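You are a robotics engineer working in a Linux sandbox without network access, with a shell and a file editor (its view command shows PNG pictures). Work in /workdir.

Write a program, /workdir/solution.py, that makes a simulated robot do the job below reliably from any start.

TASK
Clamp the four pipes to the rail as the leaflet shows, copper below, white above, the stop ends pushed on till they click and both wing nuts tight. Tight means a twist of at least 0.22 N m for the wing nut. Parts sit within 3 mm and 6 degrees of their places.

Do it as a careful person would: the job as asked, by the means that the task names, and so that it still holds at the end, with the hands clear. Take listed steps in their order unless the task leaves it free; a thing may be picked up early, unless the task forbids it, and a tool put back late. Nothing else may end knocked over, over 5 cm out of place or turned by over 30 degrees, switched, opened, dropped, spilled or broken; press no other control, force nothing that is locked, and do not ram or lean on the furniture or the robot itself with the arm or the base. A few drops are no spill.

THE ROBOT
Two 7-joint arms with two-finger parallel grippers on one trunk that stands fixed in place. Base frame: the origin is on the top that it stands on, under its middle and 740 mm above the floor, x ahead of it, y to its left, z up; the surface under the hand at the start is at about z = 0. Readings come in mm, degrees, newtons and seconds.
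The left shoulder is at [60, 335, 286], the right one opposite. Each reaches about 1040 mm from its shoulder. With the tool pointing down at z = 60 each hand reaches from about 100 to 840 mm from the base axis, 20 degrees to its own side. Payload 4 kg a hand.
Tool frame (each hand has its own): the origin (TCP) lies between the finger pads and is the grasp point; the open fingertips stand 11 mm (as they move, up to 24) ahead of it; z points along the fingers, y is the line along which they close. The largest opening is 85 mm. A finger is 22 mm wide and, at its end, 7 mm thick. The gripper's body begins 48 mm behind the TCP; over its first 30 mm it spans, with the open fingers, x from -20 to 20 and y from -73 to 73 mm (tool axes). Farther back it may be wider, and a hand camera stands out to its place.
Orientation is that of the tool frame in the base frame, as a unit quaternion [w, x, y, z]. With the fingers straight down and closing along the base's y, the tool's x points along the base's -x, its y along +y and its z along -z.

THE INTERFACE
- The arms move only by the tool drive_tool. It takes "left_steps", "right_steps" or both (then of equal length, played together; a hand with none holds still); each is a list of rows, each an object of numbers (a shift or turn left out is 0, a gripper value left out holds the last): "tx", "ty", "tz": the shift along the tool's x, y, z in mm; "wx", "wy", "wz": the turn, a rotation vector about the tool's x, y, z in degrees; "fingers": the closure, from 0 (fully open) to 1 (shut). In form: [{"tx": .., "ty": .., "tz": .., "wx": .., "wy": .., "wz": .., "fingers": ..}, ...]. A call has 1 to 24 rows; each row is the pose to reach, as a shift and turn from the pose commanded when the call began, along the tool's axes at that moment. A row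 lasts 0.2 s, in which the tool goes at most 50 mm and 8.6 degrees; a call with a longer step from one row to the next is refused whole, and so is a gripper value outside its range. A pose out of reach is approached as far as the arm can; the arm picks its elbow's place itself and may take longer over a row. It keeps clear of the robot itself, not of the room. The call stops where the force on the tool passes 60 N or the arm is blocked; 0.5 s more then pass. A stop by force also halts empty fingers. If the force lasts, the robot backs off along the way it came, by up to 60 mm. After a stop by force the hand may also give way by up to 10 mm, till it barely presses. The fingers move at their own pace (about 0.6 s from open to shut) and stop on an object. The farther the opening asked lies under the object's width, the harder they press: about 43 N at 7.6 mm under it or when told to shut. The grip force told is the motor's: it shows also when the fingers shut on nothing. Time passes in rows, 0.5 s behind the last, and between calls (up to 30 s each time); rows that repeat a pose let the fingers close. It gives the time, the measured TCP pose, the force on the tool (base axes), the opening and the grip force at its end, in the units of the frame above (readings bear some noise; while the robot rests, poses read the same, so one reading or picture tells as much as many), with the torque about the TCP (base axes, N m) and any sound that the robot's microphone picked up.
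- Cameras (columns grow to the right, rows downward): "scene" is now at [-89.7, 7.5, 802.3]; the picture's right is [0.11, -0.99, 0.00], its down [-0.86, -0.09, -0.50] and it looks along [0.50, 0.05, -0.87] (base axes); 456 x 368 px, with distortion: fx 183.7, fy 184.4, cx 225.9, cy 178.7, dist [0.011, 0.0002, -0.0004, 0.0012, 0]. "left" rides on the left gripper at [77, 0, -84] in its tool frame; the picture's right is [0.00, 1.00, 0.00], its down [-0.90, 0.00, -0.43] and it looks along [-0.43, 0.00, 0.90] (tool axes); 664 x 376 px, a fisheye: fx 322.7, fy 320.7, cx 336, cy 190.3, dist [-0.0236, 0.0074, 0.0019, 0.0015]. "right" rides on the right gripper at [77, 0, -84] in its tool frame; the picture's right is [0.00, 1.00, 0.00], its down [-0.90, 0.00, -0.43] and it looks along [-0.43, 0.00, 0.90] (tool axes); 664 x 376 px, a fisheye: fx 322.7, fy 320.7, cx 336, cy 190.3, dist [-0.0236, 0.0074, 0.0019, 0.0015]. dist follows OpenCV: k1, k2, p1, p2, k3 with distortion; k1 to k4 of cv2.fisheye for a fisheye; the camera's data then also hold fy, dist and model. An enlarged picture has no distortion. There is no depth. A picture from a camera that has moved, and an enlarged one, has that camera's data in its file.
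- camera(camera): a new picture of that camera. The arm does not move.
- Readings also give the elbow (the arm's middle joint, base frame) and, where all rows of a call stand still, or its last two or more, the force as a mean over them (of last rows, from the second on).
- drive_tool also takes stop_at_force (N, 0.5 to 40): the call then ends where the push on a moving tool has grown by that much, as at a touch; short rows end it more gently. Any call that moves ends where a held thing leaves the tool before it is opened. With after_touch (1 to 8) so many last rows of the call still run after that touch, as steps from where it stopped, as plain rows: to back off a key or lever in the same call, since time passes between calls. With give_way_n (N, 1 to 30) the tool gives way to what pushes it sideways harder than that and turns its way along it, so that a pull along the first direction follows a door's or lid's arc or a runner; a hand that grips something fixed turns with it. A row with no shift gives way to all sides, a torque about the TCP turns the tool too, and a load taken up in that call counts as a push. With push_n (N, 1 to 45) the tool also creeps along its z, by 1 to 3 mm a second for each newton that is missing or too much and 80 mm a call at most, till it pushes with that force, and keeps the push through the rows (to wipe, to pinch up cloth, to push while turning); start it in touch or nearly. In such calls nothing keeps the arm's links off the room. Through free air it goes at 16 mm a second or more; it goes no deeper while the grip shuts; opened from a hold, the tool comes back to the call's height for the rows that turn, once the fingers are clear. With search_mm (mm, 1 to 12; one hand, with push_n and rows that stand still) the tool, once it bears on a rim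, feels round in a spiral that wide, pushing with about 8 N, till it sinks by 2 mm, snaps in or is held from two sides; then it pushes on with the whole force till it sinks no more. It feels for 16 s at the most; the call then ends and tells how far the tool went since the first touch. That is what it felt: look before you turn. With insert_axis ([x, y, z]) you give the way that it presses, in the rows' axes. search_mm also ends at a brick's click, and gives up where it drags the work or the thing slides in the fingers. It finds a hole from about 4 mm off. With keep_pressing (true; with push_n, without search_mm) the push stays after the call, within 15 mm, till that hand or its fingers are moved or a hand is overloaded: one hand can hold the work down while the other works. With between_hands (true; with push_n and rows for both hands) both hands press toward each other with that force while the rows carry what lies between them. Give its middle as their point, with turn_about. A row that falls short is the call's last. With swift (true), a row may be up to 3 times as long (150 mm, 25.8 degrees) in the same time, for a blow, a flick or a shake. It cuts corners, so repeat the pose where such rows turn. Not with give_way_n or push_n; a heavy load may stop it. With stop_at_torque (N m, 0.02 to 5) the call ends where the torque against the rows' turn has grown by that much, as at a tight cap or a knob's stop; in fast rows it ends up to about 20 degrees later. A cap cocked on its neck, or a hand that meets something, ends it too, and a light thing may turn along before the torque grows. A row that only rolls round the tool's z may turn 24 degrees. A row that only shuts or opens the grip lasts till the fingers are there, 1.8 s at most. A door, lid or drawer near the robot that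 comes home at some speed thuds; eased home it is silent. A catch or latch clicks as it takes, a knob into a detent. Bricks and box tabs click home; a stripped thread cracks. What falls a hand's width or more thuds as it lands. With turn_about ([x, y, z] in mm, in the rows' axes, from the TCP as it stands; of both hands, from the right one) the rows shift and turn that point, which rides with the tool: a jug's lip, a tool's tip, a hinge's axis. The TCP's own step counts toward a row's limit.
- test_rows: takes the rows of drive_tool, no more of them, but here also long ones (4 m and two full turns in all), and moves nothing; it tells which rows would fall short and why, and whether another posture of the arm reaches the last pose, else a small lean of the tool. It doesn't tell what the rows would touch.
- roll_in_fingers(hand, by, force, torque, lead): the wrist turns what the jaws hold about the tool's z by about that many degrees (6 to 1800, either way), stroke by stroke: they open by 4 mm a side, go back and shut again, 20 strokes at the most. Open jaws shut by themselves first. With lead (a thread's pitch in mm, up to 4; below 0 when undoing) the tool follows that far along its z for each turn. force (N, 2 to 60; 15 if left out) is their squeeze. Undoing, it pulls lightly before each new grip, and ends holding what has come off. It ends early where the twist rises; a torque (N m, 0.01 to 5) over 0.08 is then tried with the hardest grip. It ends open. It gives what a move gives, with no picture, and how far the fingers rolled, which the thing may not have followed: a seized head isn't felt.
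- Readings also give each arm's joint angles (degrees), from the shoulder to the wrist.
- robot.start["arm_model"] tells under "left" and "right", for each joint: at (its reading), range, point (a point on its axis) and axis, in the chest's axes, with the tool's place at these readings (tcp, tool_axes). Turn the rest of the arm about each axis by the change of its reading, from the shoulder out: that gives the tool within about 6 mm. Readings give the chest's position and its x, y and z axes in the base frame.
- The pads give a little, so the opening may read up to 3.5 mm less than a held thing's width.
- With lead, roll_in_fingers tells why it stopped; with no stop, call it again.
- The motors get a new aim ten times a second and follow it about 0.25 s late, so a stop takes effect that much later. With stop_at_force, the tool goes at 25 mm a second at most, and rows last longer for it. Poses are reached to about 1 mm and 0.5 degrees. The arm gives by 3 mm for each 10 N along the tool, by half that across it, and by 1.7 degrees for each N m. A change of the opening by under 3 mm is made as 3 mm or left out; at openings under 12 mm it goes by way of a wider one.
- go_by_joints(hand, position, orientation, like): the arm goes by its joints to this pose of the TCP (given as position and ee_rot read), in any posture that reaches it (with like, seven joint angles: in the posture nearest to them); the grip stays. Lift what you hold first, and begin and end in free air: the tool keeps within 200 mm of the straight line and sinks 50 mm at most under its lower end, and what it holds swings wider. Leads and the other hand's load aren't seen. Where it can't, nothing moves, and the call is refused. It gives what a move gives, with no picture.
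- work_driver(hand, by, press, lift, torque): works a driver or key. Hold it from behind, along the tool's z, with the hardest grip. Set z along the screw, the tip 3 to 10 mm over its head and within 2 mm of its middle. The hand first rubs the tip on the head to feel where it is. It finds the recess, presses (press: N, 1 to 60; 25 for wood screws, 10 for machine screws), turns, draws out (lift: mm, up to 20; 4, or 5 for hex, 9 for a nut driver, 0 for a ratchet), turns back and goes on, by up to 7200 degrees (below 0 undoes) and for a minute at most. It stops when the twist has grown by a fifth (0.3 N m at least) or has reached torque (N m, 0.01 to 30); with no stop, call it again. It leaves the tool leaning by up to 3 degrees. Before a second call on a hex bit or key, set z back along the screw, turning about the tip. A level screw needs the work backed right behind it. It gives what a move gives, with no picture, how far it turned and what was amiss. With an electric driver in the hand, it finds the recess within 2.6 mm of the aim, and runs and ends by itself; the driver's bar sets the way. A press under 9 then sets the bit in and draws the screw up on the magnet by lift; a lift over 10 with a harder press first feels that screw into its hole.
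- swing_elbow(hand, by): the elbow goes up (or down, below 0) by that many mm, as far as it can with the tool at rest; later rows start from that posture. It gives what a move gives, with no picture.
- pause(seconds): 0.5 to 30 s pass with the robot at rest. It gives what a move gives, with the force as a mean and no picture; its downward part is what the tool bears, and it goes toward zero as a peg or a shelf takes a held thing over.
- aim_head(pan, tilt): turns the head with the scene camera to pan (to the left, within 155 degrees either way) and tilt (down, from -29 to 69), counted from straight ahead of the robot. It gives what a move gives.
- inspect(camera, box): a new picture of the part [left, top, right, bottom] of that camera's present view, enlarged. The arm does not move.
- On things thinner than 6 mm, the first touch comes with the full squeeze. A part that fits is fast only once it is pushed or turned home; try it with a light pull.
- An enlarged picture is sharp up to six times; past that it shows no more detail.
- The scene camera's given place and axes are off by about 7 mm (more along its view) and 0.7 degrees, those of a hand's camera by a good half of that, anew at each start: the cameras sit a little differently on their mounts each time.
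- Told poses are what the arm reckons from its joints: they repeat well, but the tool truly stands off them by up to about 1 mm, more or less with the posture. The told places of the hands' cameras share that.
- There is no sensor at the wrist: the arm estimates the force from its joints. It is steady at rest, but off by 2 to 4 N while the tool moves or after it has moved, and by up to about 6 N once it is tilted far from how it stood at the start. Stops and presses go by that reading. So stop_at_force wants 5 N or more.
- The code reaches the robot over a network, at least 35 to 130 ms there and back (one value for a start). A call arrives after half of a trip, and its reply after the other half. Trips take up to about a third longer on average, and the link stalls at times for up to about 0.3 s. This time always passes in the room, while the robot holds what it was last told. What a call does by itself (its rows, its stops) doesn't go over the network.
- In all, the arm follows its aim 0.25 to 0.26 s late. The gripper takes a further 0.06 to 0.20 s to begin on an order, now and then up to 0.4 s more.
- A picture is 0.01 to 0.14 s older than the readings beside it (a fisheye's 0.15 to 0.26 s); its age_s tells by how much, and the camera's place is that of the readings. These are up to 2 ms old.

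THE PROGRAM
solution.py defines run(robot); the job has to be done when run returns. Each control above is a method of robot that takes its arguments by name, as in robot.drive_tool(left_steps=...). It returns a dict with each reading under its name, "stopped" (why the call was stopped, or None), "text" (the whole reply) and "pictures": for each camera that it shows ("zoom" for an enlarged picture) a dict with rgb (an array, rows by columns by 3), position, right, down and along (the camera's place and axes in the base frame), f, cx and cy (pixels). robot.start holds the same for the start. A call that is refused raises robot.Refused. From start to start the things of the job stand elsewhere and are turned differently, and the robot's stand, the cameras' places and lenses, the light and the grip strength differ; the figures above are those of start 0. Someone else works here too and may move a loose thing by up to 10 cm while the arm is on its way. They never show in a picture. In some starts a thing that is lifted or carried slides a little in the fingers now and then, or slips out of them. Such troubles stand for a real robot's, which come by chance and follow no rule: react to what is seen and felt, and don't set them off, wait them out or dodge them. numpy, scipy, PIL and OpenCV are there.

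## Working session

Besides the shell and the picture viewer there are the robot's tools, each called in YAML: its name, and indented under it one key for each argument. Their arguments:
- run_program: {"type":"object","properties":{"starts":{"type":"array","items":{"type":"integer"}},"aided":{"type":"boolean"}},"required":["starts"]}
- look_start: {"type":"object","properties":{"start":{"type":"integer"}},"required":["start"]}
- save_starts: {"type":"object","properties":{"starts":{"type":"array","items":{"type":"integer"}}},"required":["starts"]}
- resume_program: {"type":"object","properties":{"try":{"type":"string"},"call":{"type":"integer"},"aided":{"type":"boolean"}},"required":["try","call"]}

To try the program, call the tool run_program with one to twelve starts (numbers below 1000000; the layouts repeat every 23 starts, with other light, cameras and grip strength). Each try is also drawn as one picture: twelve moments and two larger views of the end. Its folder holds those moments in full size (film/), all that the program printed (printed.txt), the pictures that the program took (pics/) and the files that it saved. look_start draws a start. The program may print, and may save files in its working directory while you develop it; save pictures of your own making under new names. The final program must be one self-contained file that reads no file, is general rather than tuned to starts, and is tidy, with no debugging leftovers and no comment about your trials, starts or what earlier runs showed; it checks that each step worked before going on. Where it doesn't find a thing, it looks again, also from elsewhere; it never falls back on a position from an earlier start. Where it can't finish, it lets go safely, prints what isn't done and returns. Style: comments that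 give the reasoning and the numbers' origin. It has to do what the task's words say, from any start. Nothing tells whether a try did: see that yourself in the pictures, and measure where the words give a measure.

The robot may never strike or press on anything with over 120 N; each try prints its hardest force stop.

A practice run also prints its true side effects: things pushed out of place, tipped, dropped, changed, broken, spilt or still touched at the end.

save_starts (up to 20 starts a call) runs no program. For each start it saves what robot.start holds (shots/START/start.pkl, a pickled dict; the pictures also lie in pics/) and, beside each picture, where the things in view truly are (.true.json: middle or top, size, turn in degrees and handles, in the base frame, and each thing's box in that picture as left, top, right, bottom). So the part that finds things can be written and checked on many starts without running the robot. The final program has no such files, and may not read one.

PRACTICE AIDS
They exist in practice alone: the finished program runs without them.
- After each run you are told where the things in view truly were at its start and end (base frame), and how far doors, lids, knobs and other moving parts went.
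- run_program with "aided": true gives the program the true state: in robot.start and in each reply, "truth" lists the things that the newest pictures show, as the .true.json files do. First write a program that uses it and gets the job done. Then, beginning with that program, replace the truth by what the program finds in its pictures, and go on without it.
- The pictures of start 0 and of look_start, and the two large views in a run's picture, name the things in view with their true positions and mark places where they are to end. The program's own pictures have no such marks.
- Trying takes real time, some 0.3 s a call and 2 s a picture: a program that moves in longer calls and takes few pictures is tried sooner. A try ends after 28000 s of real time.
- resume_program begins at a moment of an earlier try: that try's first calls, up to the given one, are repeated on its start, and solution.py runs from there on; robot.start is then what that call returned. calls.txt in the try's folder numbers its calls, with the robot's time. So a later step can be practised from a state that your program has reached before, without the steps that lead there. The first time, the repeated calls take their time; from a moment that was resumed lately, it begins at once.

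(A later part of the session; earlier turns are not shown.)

```bash
cd /workdir && cat src/e_arms.py
```

```text
# -------------------------------------------------------------------------------- arms

def tool_pose(position, yaw, pitch=0.0):
    """Fingers down, with the camera behind them looking toward `yaw`; they lean that way by `pitch`."""
    return pose(position, Z * yaw) @ spin(Y, 180 - pitch)


def yaw_and_pitch(tool):
    yaw = heading(tool[:3, 1]) - 90
    return yaw, np.degrees(np.arctan2(tool[:3, 2] @ spin(Z, yaw)[:3, 0], -tool[2, 2]))


# The fingers swing as they close: the closure, and how far the tips stand ahead of the TCP, by opening.
OPENINGS = (0, 21.7, 29.4, 38.4, 51.1, 68.5, 85.2)
CLOSURES = (1, 0.75, 0.65, 0.55, 0.4, 0.2, 0)
TIPS = (24.1, 24.2, 24, 22.9, 21, 17, 11)
WIDE_OPEN, SHUT = 85, 0
PAD = 11.0      # half a finger's width


def tip(opening):
    return np.interp(opening, OPENINGS, TIPS)


@functools.lru_cache(None)
def finger_model(opening):
    """The gripper's front, which its camera sees: the palm, and for each finger its tip, pad and knuckle."""
    inner, end = opening / 2, tip(opening)
    solids = [block(-20, 20, -73, 73, -80, -48)]
    for turn in (FLAT, ABOUT):
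        solids += [block(-PAD, PAD, inner, inner + 6.5, end - 7, end, turn),
                   block(-PAD, PAD, inner, inner + 13, end - 38, end - 7, turn),
                   block(-20, 20, inner, inner + 28, -48, end - 38, turn)]
    return Model(solids)


@functools.lru_cache(None)
def hand_model(opening):
    """The same with the gripper's body, the wrist, and the camera's bracket, to which the robot
    itself gives up to 10 mm more room than it takes."""
    return Model(finger_model(opening).solids + [post(43, -138, -80), block(-60, 102, -14, 14, -121, -85),
                                                 block(-46, 78, -48, 48, -170, -138), post(48, -355, -170)])


def lowest(tool, opening):
    """The height of the fingers' lowest corner."""
    return apply(tool, finger_model(opening).points)[:, 2].min()


def raised(frame, height):
    return shift(z=height) @ frame


def at_height(frame, height):
    return raised(frame, height - frame[2, 3])


def creep(start, end, step):
    """Poses a short row apart, for a gentle touch."""
    return [blend(start, end, share) for share in np.linspace(0, 1, int(gap(start, end)[0] / step) + 2)]


def sweep(start, goal, corners, turn, count):
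    """Tool poses along a line through some corners. The hand turns about the upright by `turn`,
    while its lean goes over from that of the start to that of the goal."""
    shares = np.linspace(0, 1, count)
    lengths = np.r_[0, np.cumsum(np.linalg.norm(np.diff(corners, axis=0), axis=1) + 1e-6)]
    leans = [unit(np.cross(tool[:3, 2], Z)) * np.arccos(np.clip(-tool[2, 2], -1, 1)) for tool in (start, goal)]
    path = np.tile(np.eye(4), (count, 1, 1))
    path[:, :3, 3] = np.transpose([np.interp(shares * lengths[-1], lengths, column) for column in corners.T])
    path[:, :3, :3] = (Rotation.from_rotvec(leans[0] + np.outer(shares, leans[1] - leans[0]))
                       * Rotation.from_rotvec(np.outer(shares, Z * turn), degrees=True)
                       * Rotation.from_rotvec(-leans[0])).as_matrix() @ start[:3, :3]
    return list(path)


class Chain:
    """An arm's joints, from the robot's own model of them. `hurdles` are the bodies that stand as high as its links."""

    WRIST, UPPER_ARM, FOREARM = 310.0, 420.8, 314.4     # between the joints' points in that model
    RADIUS = 47.0                                       # of the links

    def __init__(self, start, side, hurdles):
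        model, chest = start["arm_model"][side], pose(start["chest position"], np.transpose(start["chest axes"]))
        self.zero, self.ranges = np.array(model["at"]), np.array(model["range"])
        self.points, self.axes = apply(chest, model["point"]), unit(model["axis"] @ chest[:3, :3].T)
        self.tool = chest @ pose(model["tcp"], np.transpose(model["tool_axes"]))
        self.shoulder, self.hurdles = np.r_[self.points[0, :2], self.points[1, 2]], hurdles

    def reckon(self, joints):
        """For rows of joint angles: the tool's poses, how they change with each joint (in m and rad),
        and the joints' places."""
        frames, points, axes = np.tile(np.eye(4), (len(joints), 1, 1)), [], []
        for point, axis, angles in zip(self.points, self.axes, (joints - self.zero).T):
            points.append(frames[:, :3, :3] @ point + frames[:, :3, 3])
            axes.append(frames[:, :3, :3] @ axis)
            turns = Rotation.from_rotvec(np.outer(angles, axis), degrees=True).as_matrix()
            frames[:, :3, :3] = frames[:, :3, :3] @ turns
            frames[:, :3, 3] = points[-1] - frames[:, :3, :3] @ point
        frames = frames @ self.tool
        return frames, np.dstack([np.cross(axes, frames[:, :3, 3] - points) / 1000, axes]).transpose(1, 2, 0), points

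    def leeway(self, elbow, wrist):
        """How far the links stay from the hurdles, for places of the elbow and the wrist as seen from the shoulder."""
        shares = np.linspace(0, 1, 15)[:, None, None]
        points = self.shoulder + np.vstack([shares * elbow, elbow + shares * (wrist - elbow)])
        least = np.full(points.shape[1], np.inf)
        for model, place in self.hurdles:
            for solid in model.solids:
                distances = solid.distance(apply(inverse(place @ solid.frame), points.reshape(-1, 3)))
                least = np.minimum(least, distances.reshape(len(points), -1).min(0))
        return least.reshape(elbow.shape[:-1]) - self.RADIUS

    def strain(self, joints, leeway):
        """What it costs to be near a hurdle, near the joints' ends, or near a straight wrist. That has to
        spin to follow the tool, and may come out of it bent the other way, with little turn left."""
        margins = np.minimum(joints - self.ranges[:, 0], self.ranges[:, 1] - joints) / (30, 20, 100, 20, 100, 18, 40)
        margins = np.concatenate([margins, (joints[..., 5:6] - 5) / 30, leeway[..., None] / 30], -1)
        return 6 * (np.clip(1 - margins, 0, 1.5) ** 2).sum(-1)

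    def rehearse(self, joints, paths):
        """The strain and the leeway along each of some equally long paths. The robot follows rows
        with the least motion of its joints, and so does this."""
        joints, strains, leeways = np.tile(joints, (len(paths), 1)), [], []
        for goals in np.swapaxes(paths, 0, 1):
            for _ in range(3):
                frames, slopes, points = self.reckon(joints)
                errors = np.c_[(goals - frames)[:, :3, 3] / 1000,
                               Rotation.from_matrix(goals[:, :3, :3] @ frames[:, :3, :3].swapaxes(1, 2)).as_rotvec()]
                damped = slopes @ slopes.swapaxes(1, 2) + 1e-4 * np.eye(6)
                steps = slopes.swapaxes(1, 2) @ np.linalg.solve(damped, errors[..., None])
                joints = np.clip(joints + np.degrees(steps[..., 0]), *self.ranges.T)
            leeways.append(self.leeway(points[3] - self.shoulder, points[5] - self.shoulder))
            strains.append(self.strain(joints, leeways[-1]) + 20 * (np.linalg.norm(errors, axis=1) > 0.02))
        return np.transpose(strains), np.transpose(leeways)

    def elbow(self, tool):
        """The highest place of the elbow for a pose, and the wrist's place, both from the shoulder."""
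        line = apply(tool, -self.WRIST * Z) - self.shoulder
        length = np.linalg.norm(line)
        along = min((self.UPPER_ARM ** 2 - self.FOREARM ** 2 + length ** 2) / (2 * length), self.UPPER_ARM)
        upward = unit(Z - line * line[2] / length ** 2)
        return along * unit(line) + np.sqrt(self.UPPER_ARM ** 2 - along ** 2) * upward, line

    def cost(self, tool):
        """What it costs to hold a pose with the elbow up. The joints' ranges are alike both ways,
        so the signs of the angles don't matter."""
        elbow, wrist = self.elbow(tool)
        forearm, hinge = unit(wrist - elbow), unit(np.cross(Z, wrist))
        bend = np.cross(forearm, tool[:3, 2])
        cosines = [1, 1, 1, unit(elbow) @ forearm, unit(bend) @ hinge, forearm @ tool[:3, 2], -unit(bend) @ tool[:3, 1]]
        joints = np.degrees(np.arccos(np.clip(cosines, -1, 1)))
        # Right over the shoulder the arm has to swing round. On its way across, it has to pass before the mast.
        across = -wrist[1] / self.shoulder[1]
        margins = np.array([np.hypot(wrist[0], wrist[1]) - 60,
                            self.shoulder[0] + wrist[0] / across + 10 if across > 0.85 else 70])
        if margins.min() < 0 or not (10 < joints[3] < 146 and joints[4] < 135 and 8 < joints[5] < 122):
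            return np.inf
        leeway = self.leeway(elbow, wrist)
        if leeway < 5:
            return np.inf
        return self.strain(joints, leeway) + 6 * (np.maximum(1 - margins / (180, 70), 0) ** 2).sum()


HOVER = 110.0       # this high over its place, even the lowest clamp clears the stud's tip


class Arm:
    """One arm with its hand and camera."""

    def __init__(self, robot, readings, side, hurdles):
        self.robot, self.readings, self.side = robot, readings, side
        self.sign = 1 if side == "left" else -1
        self.chain = Chain(robot.start, side, hurdles)
        self.aim = self.pose            # the pose last commanded, from which rows count
        self.lens = robot.start["pictures"][side]
        self.mount = inverse(self.pose) @ Picture(self.lens).told
        self.correction = np.eye(4)     # of the camera's pose, from the calibration
        self.rail = None                # the rail's pose as this arm reckons it
        self.load = None                # the part in the hand, with its pose in the tool's frame
        self.width = 0                  # of what the fingers last closed on
        self.pitch = 0                  # of the hand when it took up its load

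    def call(self, control, **arguments):
        reply = getattr(self.robot, control)(**arguments)
        self.readings.update(reply)
        return reply

    def read(self, name):
        return np.array(self.readings[f"{self.side}_{name}"], float)

    @property
    def pose(self):
        return pose(self.read("position"), Rotation.from_quat(np.roll(self.read("ee_rot"), -1)).as_matrix())

    @property
    def opening(self):
        return round(float(self.read("width")))

    @property
    def roll(self):
        """The last joint's angle from its stop; it falls as the hand turns clockwise, seen from above."""
        return 180 - self.sign * self.read("joint angles")[6]

    @property
    def leeway(self):
        return self.chain.leeway(self.read("elbow") - self.chain.shoulder, self.chain.elbow(self.pose)[1])

    @property
    def fingers(self):
        return Body(finger_model(self.opening), self.pose)

    def row(self, goal, opening=None):
        row = dict(zip(("tx", "ty", "tz", "wx", "wy", "wz"), twist(inverse(self.aim) @ goal).tolist()))
        return row if opening is None else dict(row, fingers=float(np.interp(opening, OPENINGS, CLOSURES)))

    def drive(self, path, opening=None, **options):
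        """Follow a list of poses, and end at rest. Returns the reply, which tells of a stop."""
        poses = []
        for start, end in zip([self.aim] + path, path):
            distance, angle = gap(start, end)
            count = int(max(distance / 48, angle / 8.3)) + 1
            poses += [blend(start, end, (i + 1) / count) for i in range(count)]
        # 20 rows turn by less than half a turn, so that their rotation vectors don't wrap round.
        for first in range(0, len(poses), 20):
            chunk = poses[first:first + 20]
            rows = [self.row(goal, opening) for goal in chunk + chunk[-1:]]
            reply = self.call("drive_tool", **{f"{self.side}_steps": rows}, **options)
            self.follow(chunk[-1], reply)
            self.mind_load()
            if reply["stopped"]:
                break
        return reply

    def mind_load(self):
        """The pads give by up to 3.5 mm; fingers that have closed further have lost their load."""
        if self.load and self.opening < self.width - 6:
            name, self.load = self.load.kind.name, None
            raise Setback(f"the {name} slipped out of the {self.side} hand")

    def follow(self, goal, reply):
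        """Keep track of the commanded pose, which isn't told. A stop leaves it about where the tool
        is. In free air the measured pose is blended in, as errors in the rows' axes would add up."""
        way = goal[:3, 3] - self.aim[:3, 3]
        if reply["stopped"] and gap(self.aim, goal)[1] < 1:
            self.aim = shift(*unit(way) * (unit(way) @ (self.pose - self.aim)[:3, 3])) @ self.aim
        else:
            self.aim = goal
        distance, angle = gap(self.aim, self.pose)
        if np.linalg.norm(self.read("wrist_force")) < 8 and (distance > 4 or angle > 2):
            self.aim = self.pose
        elif np.linalg.norm(self.read("wrist_force")) < 4 and not reply["stopped"]:
            self.aim = blend(self.aim, self.pose, 0.4)

    def move(self, path, opening=None):
        """Follow a path through free air."""
        reply = self.drive(path, opening)
        distance, angle = gap(self.pose, path[-1])
        if reply["stopped"] or distance > 6 or angle > 3:
            self.aim = self.pose
            raise Setback(f"the {self.side} arm didn't arrive: {reply['stopped'] or 'out of reach'}")

    def feel(self, goal, slow=4.0, beyond=0.0, force=6):
        """Go straight to a pose and on beyond it, till something is touched. The stop comes 0.25 s late,
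        so the last stretch is taken slowly. Returns by how much the tool is short of the pose."""
        way = unit((goal - self.aim)[:3, 3])
        # The force reading drifts while the arm moves; an early stop is only believed if it recurs.
        for threshold in (force, force + 5):
            near = shift(*-way * np.clip(way @ (goal - self.aim)[:3, 3], 0, slow)) @ goal
            reply = self.drive(creep(near, shift(*way * beyond) @ goal, 1.2), stop_at_force=threshold)
            short = way @ (goal - self.pose)[:3, 3]
            if not reply["stopped"] or short < 1.5:
                break
        return short

    def grip(self, opening):
        """Only move the fingers; such a row lasts till they are there."""
        self.call("drive_tool", **{f"{self.side}_steps": [{"fingers": self.row(self.aim, opening)["fingers"]}]})

    def close_on(self, width):
        self.grip(SHUT)
        self.width = width
        if abs(self.opening - width) > 4:
            found = self.opening
            self.grip(max(found, width) + 12)
            raise Setback(f"the {self.side} hand closed to {found} mm instead of {width}")

    def leave(self, opening):
        """Let go, and rise."""
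        self.load = None
        self.grip(opening)
        self.rise()

    def rise(self):
        """Near the robot's body or its other arm the hand may not get all the way up; no part is over 44 mm high."""
        height = self.pose[2, 3]
        if self.drive([raised(self.aim, HOVER)])["stopped"] or self.pose[2, 3] < height + 45:
            raise Setback(f"the {self.side} hand can't rise")

    def reaches(self, path):
        rows, last = [self.row(goal) for goal in path], np.zeros(3)
        for row in rows:    # past half a turn, the rotation vector has to run on rather than wrap round
            turn = np.array([row["wx"], row["wy"], row["wz"]])
            last = min(turn, turn - 360 * unit(turn), key=lambda choice: np.linalg.norm(choice - last))
            row.update(zip(("wx", "wy", "wz"), last.tolist()))
        try:
            reply = self.robot.test_rows(**{f"{self.side}_steps": rows})
        except self.robot.Refused:
            return False
        return "every row is in reach" in reply["text"]

    def bearing(self, point):
        return heading(point - self.chain.shoulder)

    def lift_elbow(self, tolerance):
        """Rows let the elbow wander to the side."""
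        drop = (self.chain.shoulder + self.chain.elbow(self.pose)[0] - self.read("elbow"))[2]
        if drop > tolerance:
            self.swing_elbow(drop + 10)

    def swing_elbow(self, rise):
        with contextlib.suppress(self.robot.Refused):
            self.call("swing_elbow", hand=self.side, by=float(rise))

    def lookout(self, point, yaw, pitch, distance, aside=0):
        """The tool's pose from which a point is seen a little above the fingers."""
        tool = tool_pose((0, 0, 0), yaw, pitch)
        return shift(*(point - apply(tool @ self.mount, (aside, -0.1 * distance, distance)))) @ tool

    def develop(self, data):
        """A picture's told place differs from the hand's by up to a millimetre; what counts is the hand's."""
        turn = Picture(data).told[:3, :3] @ self.mount[:3, :3].T
        return Picture(dict(data, position=self.pose[:3, 3] + turn @ self.mount[:3, 3]), self.correction)

    def look(self):
        return self.develop(self.call("camera", camera=self.side)["pictures"][self.side])

    def look_at(self, body, margin=12):
        """An enlarged picture of a body and a margin round it."""
        camera = self.pose @ self.mount @ self.correction
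        pixels = Picture(self.lens).project(apply(body.pose, body.model.points), camera)
        size = np.array(self.lens["rgb"].shape[1::-1])
        scale = self.lens["f"] / np.linalg.norm((camera - body.pose)[:3, 3])
        low = np.clip(pixels.min(0) - margin * scale, 0, size - 110)
        high = np.clip(pixels.max(0) + margin * scale, low + 110, size)     # sharp up to six times
        reply = self.call("inspect", camera=self.side, box=[int(value) for value in (*low, *high)])
        return self.develop(reply["pictures"]["zoom"])
```

```bash
cd /workdir && cat src/b_models.py | sed -n 150,295p; cat leaf_fit.py | head -30; ls runs/049_start182/pics | grep png | tr '\n' ' '; cat runs/049_start182/pics/007_left.json
```

```text
        for solid in self.solids:
            back = inverse(solid.frame)
            origins = apply(back, points)
            rays = apply(back, eye) - origins
            rays[np.abs(rays) < 1e-9] = 1e-9
            # The bounds are drawn in a little, so that a solid doesn't hide its own edges.
            bounds = np.stack([solid.low + 0.15 - origins, solid.high - 0.15 - origins]) / rays
            enter = np.maximum(bounds.min(0).max(1), 0.6 / np.linalg.norm(rays, axis=1))
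            leave = np.minimum(bounds.max(0).min(1), 1)
            hit = np.flatnonzero((enter < leave) & ~hidden)
            if len(hit):
                shares = enter[hit, None] + (leave - enter)[hit, None] * np.linspace(0.02, 0.98, 16)
                hidden[hit] = solid.contains(origins[hit, None] + shares[..., None] * rays[hit, None]).any(1)
        return hidden


class Body(namedtuple("Body", "model pose")):
    """A model in its place."""

    @property
    def points(self):
        return apply(self.pose, np.vstack(self.model.skins))


AMPLE = 30.0    # a clearance beyond this is not told apart from it


def clearance(points, bodies):
    """The least distance from the points to the bodies."""
    least = AMPLE
    for model, place in bodies:
        near = points[np.linalg.norm(points - place[:3, 3], axis=1) < model.radius + AMPLE]
        if len(near):
            least = min(least, *[solid.distance(apply(inverse(place @ solid.frame), near)).min()
                                 for solid in model.solids])
    return least


# ------------------------------------------------------------------------------- parts

# Sizes were measured in calibrated close-ups. A part's frame lies in its middle, with x along its
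# length and z up. The rail's frame has x along its arrow and lies on the table under the plate's
# middle; the leaflet's view from above centres the pipes on it.
STUD_X, STUD_TOP, CHANNEL_Z = 85.0, 118.0, 22.0
PIPE_Y, PIPE_RADIUS, PIPE_END = 25.0, 11.0, 140.0
UPRIGHT = spin(X, 90)       # for an outline that is drawn in x and z
ALONG_X = spin(Y, 90)       # for a round body about x
LABEL = np.array([(x, y, 6.0) for x, y in rectangle(5, 55, -67, -37)])
WING = np.array([(7.5, -7), (11.6, -6.3), (20.6, 3), (20.5, 11.2), (14, 12.7), (7.2, 2.7)])
WING_EDGE = 6 * Z           # between the wings' outer edges, which are all that the pads touch of them


def grooved_side(height):
    """One long side of a clamp's outline, with a half-round groove for each pipe."""
    angles = np.radians(np.linspace(0, 180, 9))
    grooves = [(x + PIPE_RADIUS * np.cos(a), height - PIPE_RADIUS * np.sin(a))
               for x in (PIPE_Y, -PIPE_Y) for a in angles]
    return np.array([(47, height)] + grooves + [(-47, height)])


def plate_model(outline):
    """A clamp or a cover: 30 mm wide, with a hole for the stud."""
    prism = Prism(outline, -15, 15, UPRIGHT)
    return Model([prism], [circle_samples(4.6, z, 1.2) for z in (prism.low[1], prism.high[1])])


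def rail_model():
    lip = np.array([(19, 6), (19, 26.3), (17.3, 26.3), (15.8, CHANNEL_Z)])
    solids = [block(-125, 125, -70, 70, 0, 6)]
    for x in (-STUD_X, STUD_X):
        solids.append(Prism(np.r_[lip, lip[::-1] * (-1, 1)], -60, 60, shift(x) @ UPRIGHT))
        solids.append(Lathe([(CHANNEL_Z, 4), (STUD_TOP - 1, 4), (STUD_TOP, 3.1)], shift(x)))
    return Model(solids, [line_samples(a, b, 1.5) for a, b in zip(LABEL, np.roll(LABEL, 1, 0))], 3.0)


class Kind:
    """What is known of one sort of thing.

    rests: the ways in which it can lie, as pairs of a turn and the height of what it lies on.
    twins: the turns that leave it looking the same.
    widths: its width along each of its axes on which the fingers may close.
    dips: how far below its middle the fingertips may reach when it is gripped to be fitted.
    offsets: where along it it may be gripped for that.
    yellow: the corners of a yellow patch, which tells its ends apart.
    """

    def __init__(self, name, colour, model, rests, twins=(), widths=None, dips=(0,), offsets=(0,),
                 yellow=None, is_round=False):
        self.name, self.model, self.twins = name, model, [np.eye(4), *twins]
        self.colours = (colour,) if yellow is None else (colour, "yellow")
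        self.rests = [shift(z=floor - apply(turn, model.points)[:, 2].min()) @ turn for turn, floor in rests]
        self.widths, self.dips, self.offsets, self.yellow, self.is_round = widths, dips, offsets, yellow, is_round


FLAT, ON_SIDE, ON_END = np.eye(4), spin(X, 90), spin(Y, 90)
OVER, ABOUT = spin(X, 180), spin(Z, 180)
RACK_TOP = 14.0     # the wooden rack under the pipes and the batten under the covers
# A pipe's long sides tell little of its height or of where it ends, so its rings get the more points.
PIPE_MODEL = Model([Lathe([(-PIPE_END, 12.6), (-126, 12.6), (-124, 13.3), (-110.5, 13.3)], ALONG_X),
                    post(PIPE_RADIUS, -110.5, PIPE_END, ALONG_X)],
                   [moved_samples(ALONG_X, circle_samples(radius, x, 1.0)) for x, radius in
                    ((-PIPE_END, 12.6), (-110.5, 13.3), (118, PIPE_RADIUS), (PIPE_END, PIPE_RADIUS))], 5.0)

RAIL = Kind("rail", "grey", rail_model(), [(FLAT, 0)], yellow=LABEL)
GREEN = Kind("green clamp half", "green", plate_model(np.r_[grooved_side(10), [(-47, -10), (47, -10)]]),
             [(FLAT, 0), (OVER, 0), (ON_SIDE, 0), (ON_END, 0)], [ABOUT], {1: 30, 2: 20}, (3,), (0, -33, 33))
BLACK = Kind("black clamp", "dark", plate_model(np.r_[grooved_side(22), -grooved_side(22)]),
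             [(FLAT, 0), (ON_SIDE, 0), (ON_END, 0)], [ABOUT, OVER, ABOUT @ OVER], {1: 30, 2: 44}, (0,),
             (0, -33, 33))
# A cover is 4 mm thick. Beside the batten the fingers can reach past it, which holds it more surely.
COVER = Kind("cover", "light", plate_model(rectangle(-45, 45, -2, 2)),
             [(FLAT, RACK_TOP), (FLAT, 0)], [ABOUT, OVER, ABOUT @ OVER], {1: 30}, (7, 1.5), (0, -31, 31))
COPPER, WHITE = (
    Kind(name, colour, PIPE_MODEL, [(FLAT, RACK_TOP - 2.3), (spin(Y, 0.55), 0)], [], {1: 22}, (11,),
         (0, 15, -15, 30, -30), yellow=PIPE_MODEL.corners[0], is_round=True)
    for name, colour in (("copper pipe", "copper"), ("white pipe", "light")))
# A stop end's marks are its mouth, the two edges of its blue ring and a groove near its closed end.
STOP_END = Kind("stop end", "drab",
                Model([Lathe([(-14, 15), (11, 15), (14, 12)], ALONG_X)],
                      [moved_samples(ALONG_X, circle_samples(radius, x, 1.5))
                       for x, radius in ((-14, 12.7), (-12.5, 15), (-10, 15), (8, 15))], 1.5),
                [(spin(Y, -90), 0), (FLAT, 0), (ON_END, 0)], [OVER], {0: 28, 1: 30}, (11,), is_round=True)
# A nut's middle is that of a grip along its axis, in which one finger lies between the wings and
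# gets 11 to 17 mm from the other. Its second rest is on the boss's rim and both wing tips.
NUT = Kind("wing nut", "grey",
           Model([post(8.85, -8.3, 2.7)] + [Prism(WING * (side, 1), -1.9, 1.9, UPRIGHT) for side in (-1, 1)],
                 [circle_samples(4.3, 2.7, 1.2)], 1.2),
           [(ON_SIDE, 0), (spin(X, 125), 0), (FLAT, 0), (OVER, 0)], [ABOUT], {0: 42, 1: 18, 2: 15}, (5.3,))
SMALL = (STOP_END, NUT)


def on_studs(kind, height, turn=FLAT):
    return [(kind, shift(x, 0, height) @ spin(Z, 90) @ turn) for x in (-STUD_X, STUD_X)]


def in_grooves(kind, height, x=0.0):
    return [(kind, shift(x, y, height)) for y in (-PIPE_Y, PIPE_Y)]


# The leaflet's order, with each part's goal in the rail's frame. The heights are those of the parts
# stacked on the channels' floor; a stop end goes 22 mm onto its pipe.
STEPS = (on_studs(GREEN, 32) + in_grooves(COPPER, 42) + in_grooves(STOP_END, 42, 132) + on_studs(BLACK, 64)
         + in_grooves(WHITE, 86) + in_grooves(STOP_END, 86, 132) + on_studs(GREEN, 96, OVER) + on_studs(COVER, 108)
         + on_studs(NUT, 118.3))


exec(open('/workdir/st.py').read())
import re
def shots(run):
    return sorted([f for f in glob.glob(f'runs/{run}/pics/*.png') if re.search(r'/(\d+)_(left|right)',f) and '/000' not in f],key=lambda f:int(re.search(r'/(\d+)_',f.split('pics')[1])[1]))[:6]
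best={}
for d in sorted(glob.glob('runs/0[34]*_start*')):
    if os.path.exists(d+'/state_00.pkl') and len(shots(d[5:]))==6: best[int(d.split('start')[1])%23]=d[5:]
if __name__=='__main__':
  print(sorted(best)); ims=[]
  for lay,run in sorted(best.items()):
    j=offline(run,0)
    if not j.table.leaflet: print(run,'NO LEAFLET'); continue
    b=j.table.leaflet[0]; foot=level(b.pose@spin(Y,47)); h=b.model.solids[0].high[1]-25
    print(lay,run,foot[:2,3].round(),round(heading(foot[:3,0])),round(2*h),'rail',j.table.rail[:2,3].round(), twist(inverse(j.table.rail)@foot)[[0,1,5]].round())
    f=[f for f in shots(run) if 'right' in f][1]; p=Picture(loadpic(f),j.arms[1].correction); im=p.rgb[:,:,::-1].copy(); pl=foot@spin(Y,-62)
    for a,c in (((0,-210),(0,210)),((350,-210),(350,210)),((0,-210),(350,-210)),((0,210),(350,210))):
        cv2.polylines(im,[p.project(apply(pl,np.c_[np.linspace(a,c,30),np.zeros(30)])).astype(np.int32)],False,(0,0,255),1)
    cv2.putText(im,str(lay),(10,40),0,1.2,(255,255,255),2); ims.append(im[:,250:])
  sheet(ims,6,'leaf.png',330)
000_left.png 000_right.png 000_scene.png 007_left.png 010_left.png 014_left.png 020_right.png 023_right.png 027_right.png 032_zoom.png 036_zoom.png 039_zoom.png 043_zoom.png 051_zoom.png 054_zoom.png 058_zoom.png 063_zoom.png 067_left.png 071_left.png 075_left.png 078_left.png 082_left.png 088_right.png 091_right.png 094_right.png 099_right.png 103_zoom.png 113_zoom.png 122_zoom.png 126_zoom.png 136_zoom.png 145_zoom.png 148_zoom.png 158_zoom.png 166_zoom.png 178_zoom.png 186_zoom.png 196_zoom.png 203_zoom.png 207_zoom.png 216_zoom.png 224_zoom.png 230_zoom.png 239_zoom.png 246_zoom.png 277_zoom.png 289_zoom.png 292_zoom.png 302_zoom.png 313_zoom.png 322_zoom.png 328_zoom.png 360_zoom.png 371_zoom.png 374_zoom.png 384_zoom.png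 392_zoom.png 395_zoom.png 405_zoom.png 413_zoom.png 416_zoom.png 426_zoom.png 433_zoom.png 436_zoom.png 446_zoom.png 453_zoom.png 456_zoom.png 467_zoom.png 476_zoom.png 486_zoom.png 492_zoom.png 519_zoom.png 522_zoom.png 531_zoom.png 542_zoom.png 551_zoom.png 557_zoom.png 586_zoom.png 589_zoom.png 598_zoom.png 606_zoom.png 610_zoom.png 620_zoom.png 628_zoom.png 631_zoom.png 643_zoom.png 651_zoom.png 654_zoom.png 666_zoom.png 674_zoom.png 677_zoom.png 689_zoom.png 698_zoom.png 708_zoom.png 790_right.png 793_right.png 796_right.png 801_left.png 805_left.png 808_left.png 811_left.png 814_left.png 817_left.png 820_left.png 823_left.png 826_left.png 830_left.png 833_left.png 836_left.png 839_left.png 842_left.png 845_left.png 848_left.png 851_left.png 855_left.png 858_left.png 861_left.png 864_left.png 871_right.png 875_right.png 878_right.png 881_right.png 884_right.png 887_right.png 890_right.png 893_right.png 898_left.png 902_left.png 905_left.png 908_left.png 911_left.png 915_left.png 918_left.png 925_right.png 928_right.png 932_zoom.png 935_zoom.png 938_zoom.png 942_right.png 946_right.png 949_right.png 954_left.png 957_left.png 960_left.png 963_left.png {"position": [611.9, 170.3, 440.7], "right": [-0.0001, -1.0, 0.0048], "down": [-0.9831, 0.001, 0.183], "along": [-0.183, -0.0047, -0.9831], "f": 322.7, "cx": 336.0, "cy": 190.3, "fy": 320.7, "dist": [-0.0236, 0.0074, 0.0019, 0.0015], "model": "fisheye", "age_s": 0.227}
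```

```bash
cd /workdir && cat src/c_vision.py
```

```text
# ------------------------------------------------------------------------------ vision

class Picture:
    """A picture with its camera's pose (x right, y down, z along the view) and lens."""

    def __init__(self, data, correction=np.eye(4)):
        self.rgb = data["rgb"]
        axes = np.c_[data["right"], data["down"], data["along"]]
        self.told = pose(data["position"], Rotation.from_matrix(axes).as_matrix())
        self.frame = self.told @ correction
        self.focal = np.array([data["f"], data.get("fy", data["f"])])
        self.centre = np.array([data["cx"], data["cy"]]) - 0.5     # told from the corner, not the middle, of a pixel
        self.fisheye = data["dist"] if data.get("model") == "fisheye" else None
        self.blurs = {}

    def corrected(self, correction):
        picture = copy.copy(self)
        picture.frame = self.told @ correction
        return picture

    @property
    def eye(self):
        return self.frame[:3, 3]

    def project(self, points, frame=None):
        local = apply(inverse(self.frame if frame is None else frame), points)
        if self.fisheye is None:
            return local[..., :2] / np.maximum(local[..., 2:], 1) * self.focal + self.centre
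        radius = np.maximum(np.linalg.norm(local[..., :2], axis=-1, keepdims=True), 1e-9)
        angle = np.arctan2(radius, local[..., 2:])
        bent = angle * (1 + sum(k * angle ** (2 * i + 2) for i, k in enumerate(self.fisheye)))
        return local[..., :2] / radius * bent * self.focal + self.centre

    def shows(self, pixels, margin=3):
        return ((pixels > margin) & (pixels < np.array(self.rgb.shape[1::-1]) - 1 - margin)).all(-1)

    def pixels_per_mm(self, point):
        return self.focal[0] / np.linalg.norm(point - self.eye)

    def blurred(self, blur):
        if blur not in self.blurs:
            self.blurs[blur] = cv2.GaussianBlur(self.rgb.astype(np.float32), (0, 0), blur)
        return self.blurs[blur]


def tones(colours):
    """Log brightness and two log colour ratios. Logs make edges in the dark count, and the
    ratios weigh double because shadows and highlights hardly change them."""
    return np.log(colours + 20) @ np.float32([[1 / 3, 2, 0], [1 / 3, -2, 2], [1 / 3, 0, -2]])


def sample(image, pixels):
    pixels = pixels.astype(np.float32)
    return cv2.remap(image, pixels[..., 0], pixels[..., 1], cv2.INTER_LINEAR, borderMode=cv2.BORDER_REPLICATE)


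def visible_edges(picture, model, frame, screens):
    """The model's edge points that the picture should show, with the edges' normals in it.
    Screens are pairs of a model and its pose that may stand in front."""
    samples = model.edges(apply(inverse(frame), picture.eye))
    points = apply(frame, samples[:, :3])
    pixels = picture.project(points)
    along = picture.project(apply(frame, samples[:, :3] + 0.1 * samples[:, 3:])) - pixels
    # An edge that points at the camera has no direction in the picture.
    keep = picture.shows(pixels) & (np.linalg.norm(along, axis=1) > 0.03 * picture.pixels_per_mm(frame[:3, 3]))
    for other, place in [(model, frame)] + list(screens):
        back = inverse(place)
        keep[keep] = ~other.hides(apply(back, points[keep]), apply(back, picture.eye))
    return samples[keep, :3], unit(along[keep] @ [[0, 1], [-1, 0]])


EDGE_CONTRAST = 0.06    # tone step per pixel of a clear edge; the wood's grain stays under a third of it


def edge_offsets(picture, pixels, normals, reach):
    """For each point, the distance along its normal to the most likely edge, and that edge's clearness."""
    steps = np.arange(-np.ceil(reach) - 2, np.ceil(reach) + 3)
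    lines = pixels[:, None] + steps[:, None] * normals[:, None]
    sideways = normals[:, None] @ [[0, -1], [1, 0]]
    profiles = sum(sample(picture.blurred(0.8), lines + k * sideways) for k in (-1.5, 0, 1.5)) / 3
    slope, rise = (np.linalg.norm(values[:, 2:] - values[:, :-2], axis=2) / 2 for values in (tones(profiles), profiles))
    before, here, after = slope[:, :-2], slope[:, 1:-1], slope[:, 2:]
    merit = np.sqrt(here) * ((here >= before) & (here > after)) * np.exp(-(steps[2:-2] / reach) ** 2)
    rows, best = np.arange(len(pixels)), merit.argmax(1)
    clearness = np.clip(1.5 * here[rows, best] / EDGE_CONTRAST - 0.5, 0, 1) * (merit[rows, best] > 0)
    # Logs draw a blurred edge toward its dark side, so its exact place is the peak of the plain slope.
    before, here, after = (np.log(rise[rows, best + k] + 0.1) for k in range(3))
    fraction = (before - after) / np.minimum(2 * (before + after - 2 * here), -0.1)
    return steps[2:-2][best] + np.clip(fraction, -1.5, 1.5), clearness * picture.shows(pixels)


FIXED = 0.001           # the slack of what may not change


class Fit:
    """A model's pose, fitted to the edges in a picture.

    The pose may differ from the guess by a shift and turn in the axes of `about`; `slack` gives
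    the spread expected of each of these six numbers. If `trials` lists such differences, the fit
    begins at the best of them. `support` is the share of the visible edges that were found;
    `merit` also counts how many they are, so as to choose among ways in which a thing may lie.
    """

    def __init__(self, picture, model, guess, about, slack, screens=(), trials=None):
        self.picture, self.about, self.local = picture, about, inverse(about) @ guess
        self.change, self.pose, self.support, self.merit = np.zeros(6), guess, 0.0, -np.inf
        self.points, self.normals = visible_edges(picture, model, guess, screens)
        self.scale = picture.pixels_per_mm(guess[:3, 3])
        if trials is not None and len(self.points) >= 12:
            self.change = self.best_trial(trials, np.array(slack, float))
        for reach in (2.5, 1.5, 0.8):
            self.points, self.normals = visible_edges(picture, model, self.placed(self.change), screens)
            if len(self.points) < 12:
                return
            for _ in range(3):
                self.improve(max(reach * self.scale, 2.0), np.array(slack, float))
        self.pose = self.placed(self.change)
        pixels = self.pixels(self.change)
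        tolerance = max(0.5 * self.scale, 1.2)
        offsets, clearness = edge_offsets(picture, pixels, self.normals, 1.5 * tolerance)
        self.found = pixels + offsets[:, None] * self.normals
        self.weights = clearness * (np.abs(offsets) < tolerance)
        self.support, self.merit = self.weights.mean(), (self.weights - 0.6).sum()

    def placed(self, change):
        return self.about @ untwist(change) @ self.local

    def pixels(self, change):
        return self.picture.project(apply(self.placed(change), self.points))

    def misfit(self, place, camera=None):
        """By how many pixels the model's edges miss those that were found, if it is in another place."""
        pixels = self.picture.project(apply(place, self.points), camera)
        return ((pixels - self.found) * self.normals).sum(1) * self.weights

    def best_trial(self, trials, slack):
        """The trial whose edges lie on the most contrast, seen blurred by about the trials' spacing."""
        blur = max(round(0.7 * self.scale), 1)
        image = self.picture.blurred(blur)
        stride = max(1, len(self.points) // 200)
        points, normals = apply(self.local, self.points[::stride]), self.normals[::stride]
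        turns = Rotation.from_rotvec(trials[:, 3:], degrees=True).as_matrix()
        pixels = self.picture.project(apply(self.about, points @ turns.transpose(0, 2, 1) + trials[:, None, :3]))
        steps = tones(sample(image, pixels + blur * normals)) - tones(sample(image, pixels - blur * normals))
        contrast = np.tanh(np.linalg.norm(steps, axis=2) / (5 * EDGE_CONTRAST)) * self.picture.shows(pixels)
        return trials[np.argmax(contrast.mean(1) - 0.003 * ((trials / slack) ** 2).sum(1))]

    def improve(self, reach, slack):
        """One robust Gauss-Newton step toward the edges found within reach."""
        pixels = self.pixels(self.change)
        offsets, clearness = edge_offsets(self.picture, pixels, self.normals, reach)
        slopes = np.stack([((self.pixels(self.change + 0.01 * row) - pixels) * self.normals).sum(1) / 0.01
                           for row in np.eye(6)], 1)
        weights = clearness / (1 + (offsets / (0.35 * reach)) ** 2) / (0.5 * self.scale) ** 2
        normal = slopes.T @ (weights[:, None] * slopes) + np.diag(slack ** -2)
        self.change = self.change + np.linalg.solve(normal, slopes.T @ (weights * offsets) - self.change / slack ** 2)


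def calibrate(fits, rail):
    """A hand camera's offset from its told pose, and the rail's pose as this arm reckons it,
    from free fits of the rail in pictures taken from several sides."""
    def unpack(numbers):
        place = pose(rail[:3, 3] * (1, 1, 0) + numbers[6:9], Z * (heading(rail[:3, 0]) + numbers[9]))
        return untwist(numbers[:6]), place

    def misfit(numbers):
        correction, place = unpack(numbers)
        # The spreads are those given for the camera's mount and for the arm's reckoning.
        parts = [numbers[:3] / 4, numbers[3:6] / 0.5, numbers[8:9] / 0.3, numbers[10:] / 0.25]
        for fit, error in zip(fits, numbers[10:].reshape(-1, 3)):
            parts.append(fit.misfit(place, shift(*error) @ fit.picture.told @ correction) / 1.5)
        return np.concatenate(parts)

    return unpack(least_squares(misfit, np.zeros(10 + 3 * len(fits))).x)
```

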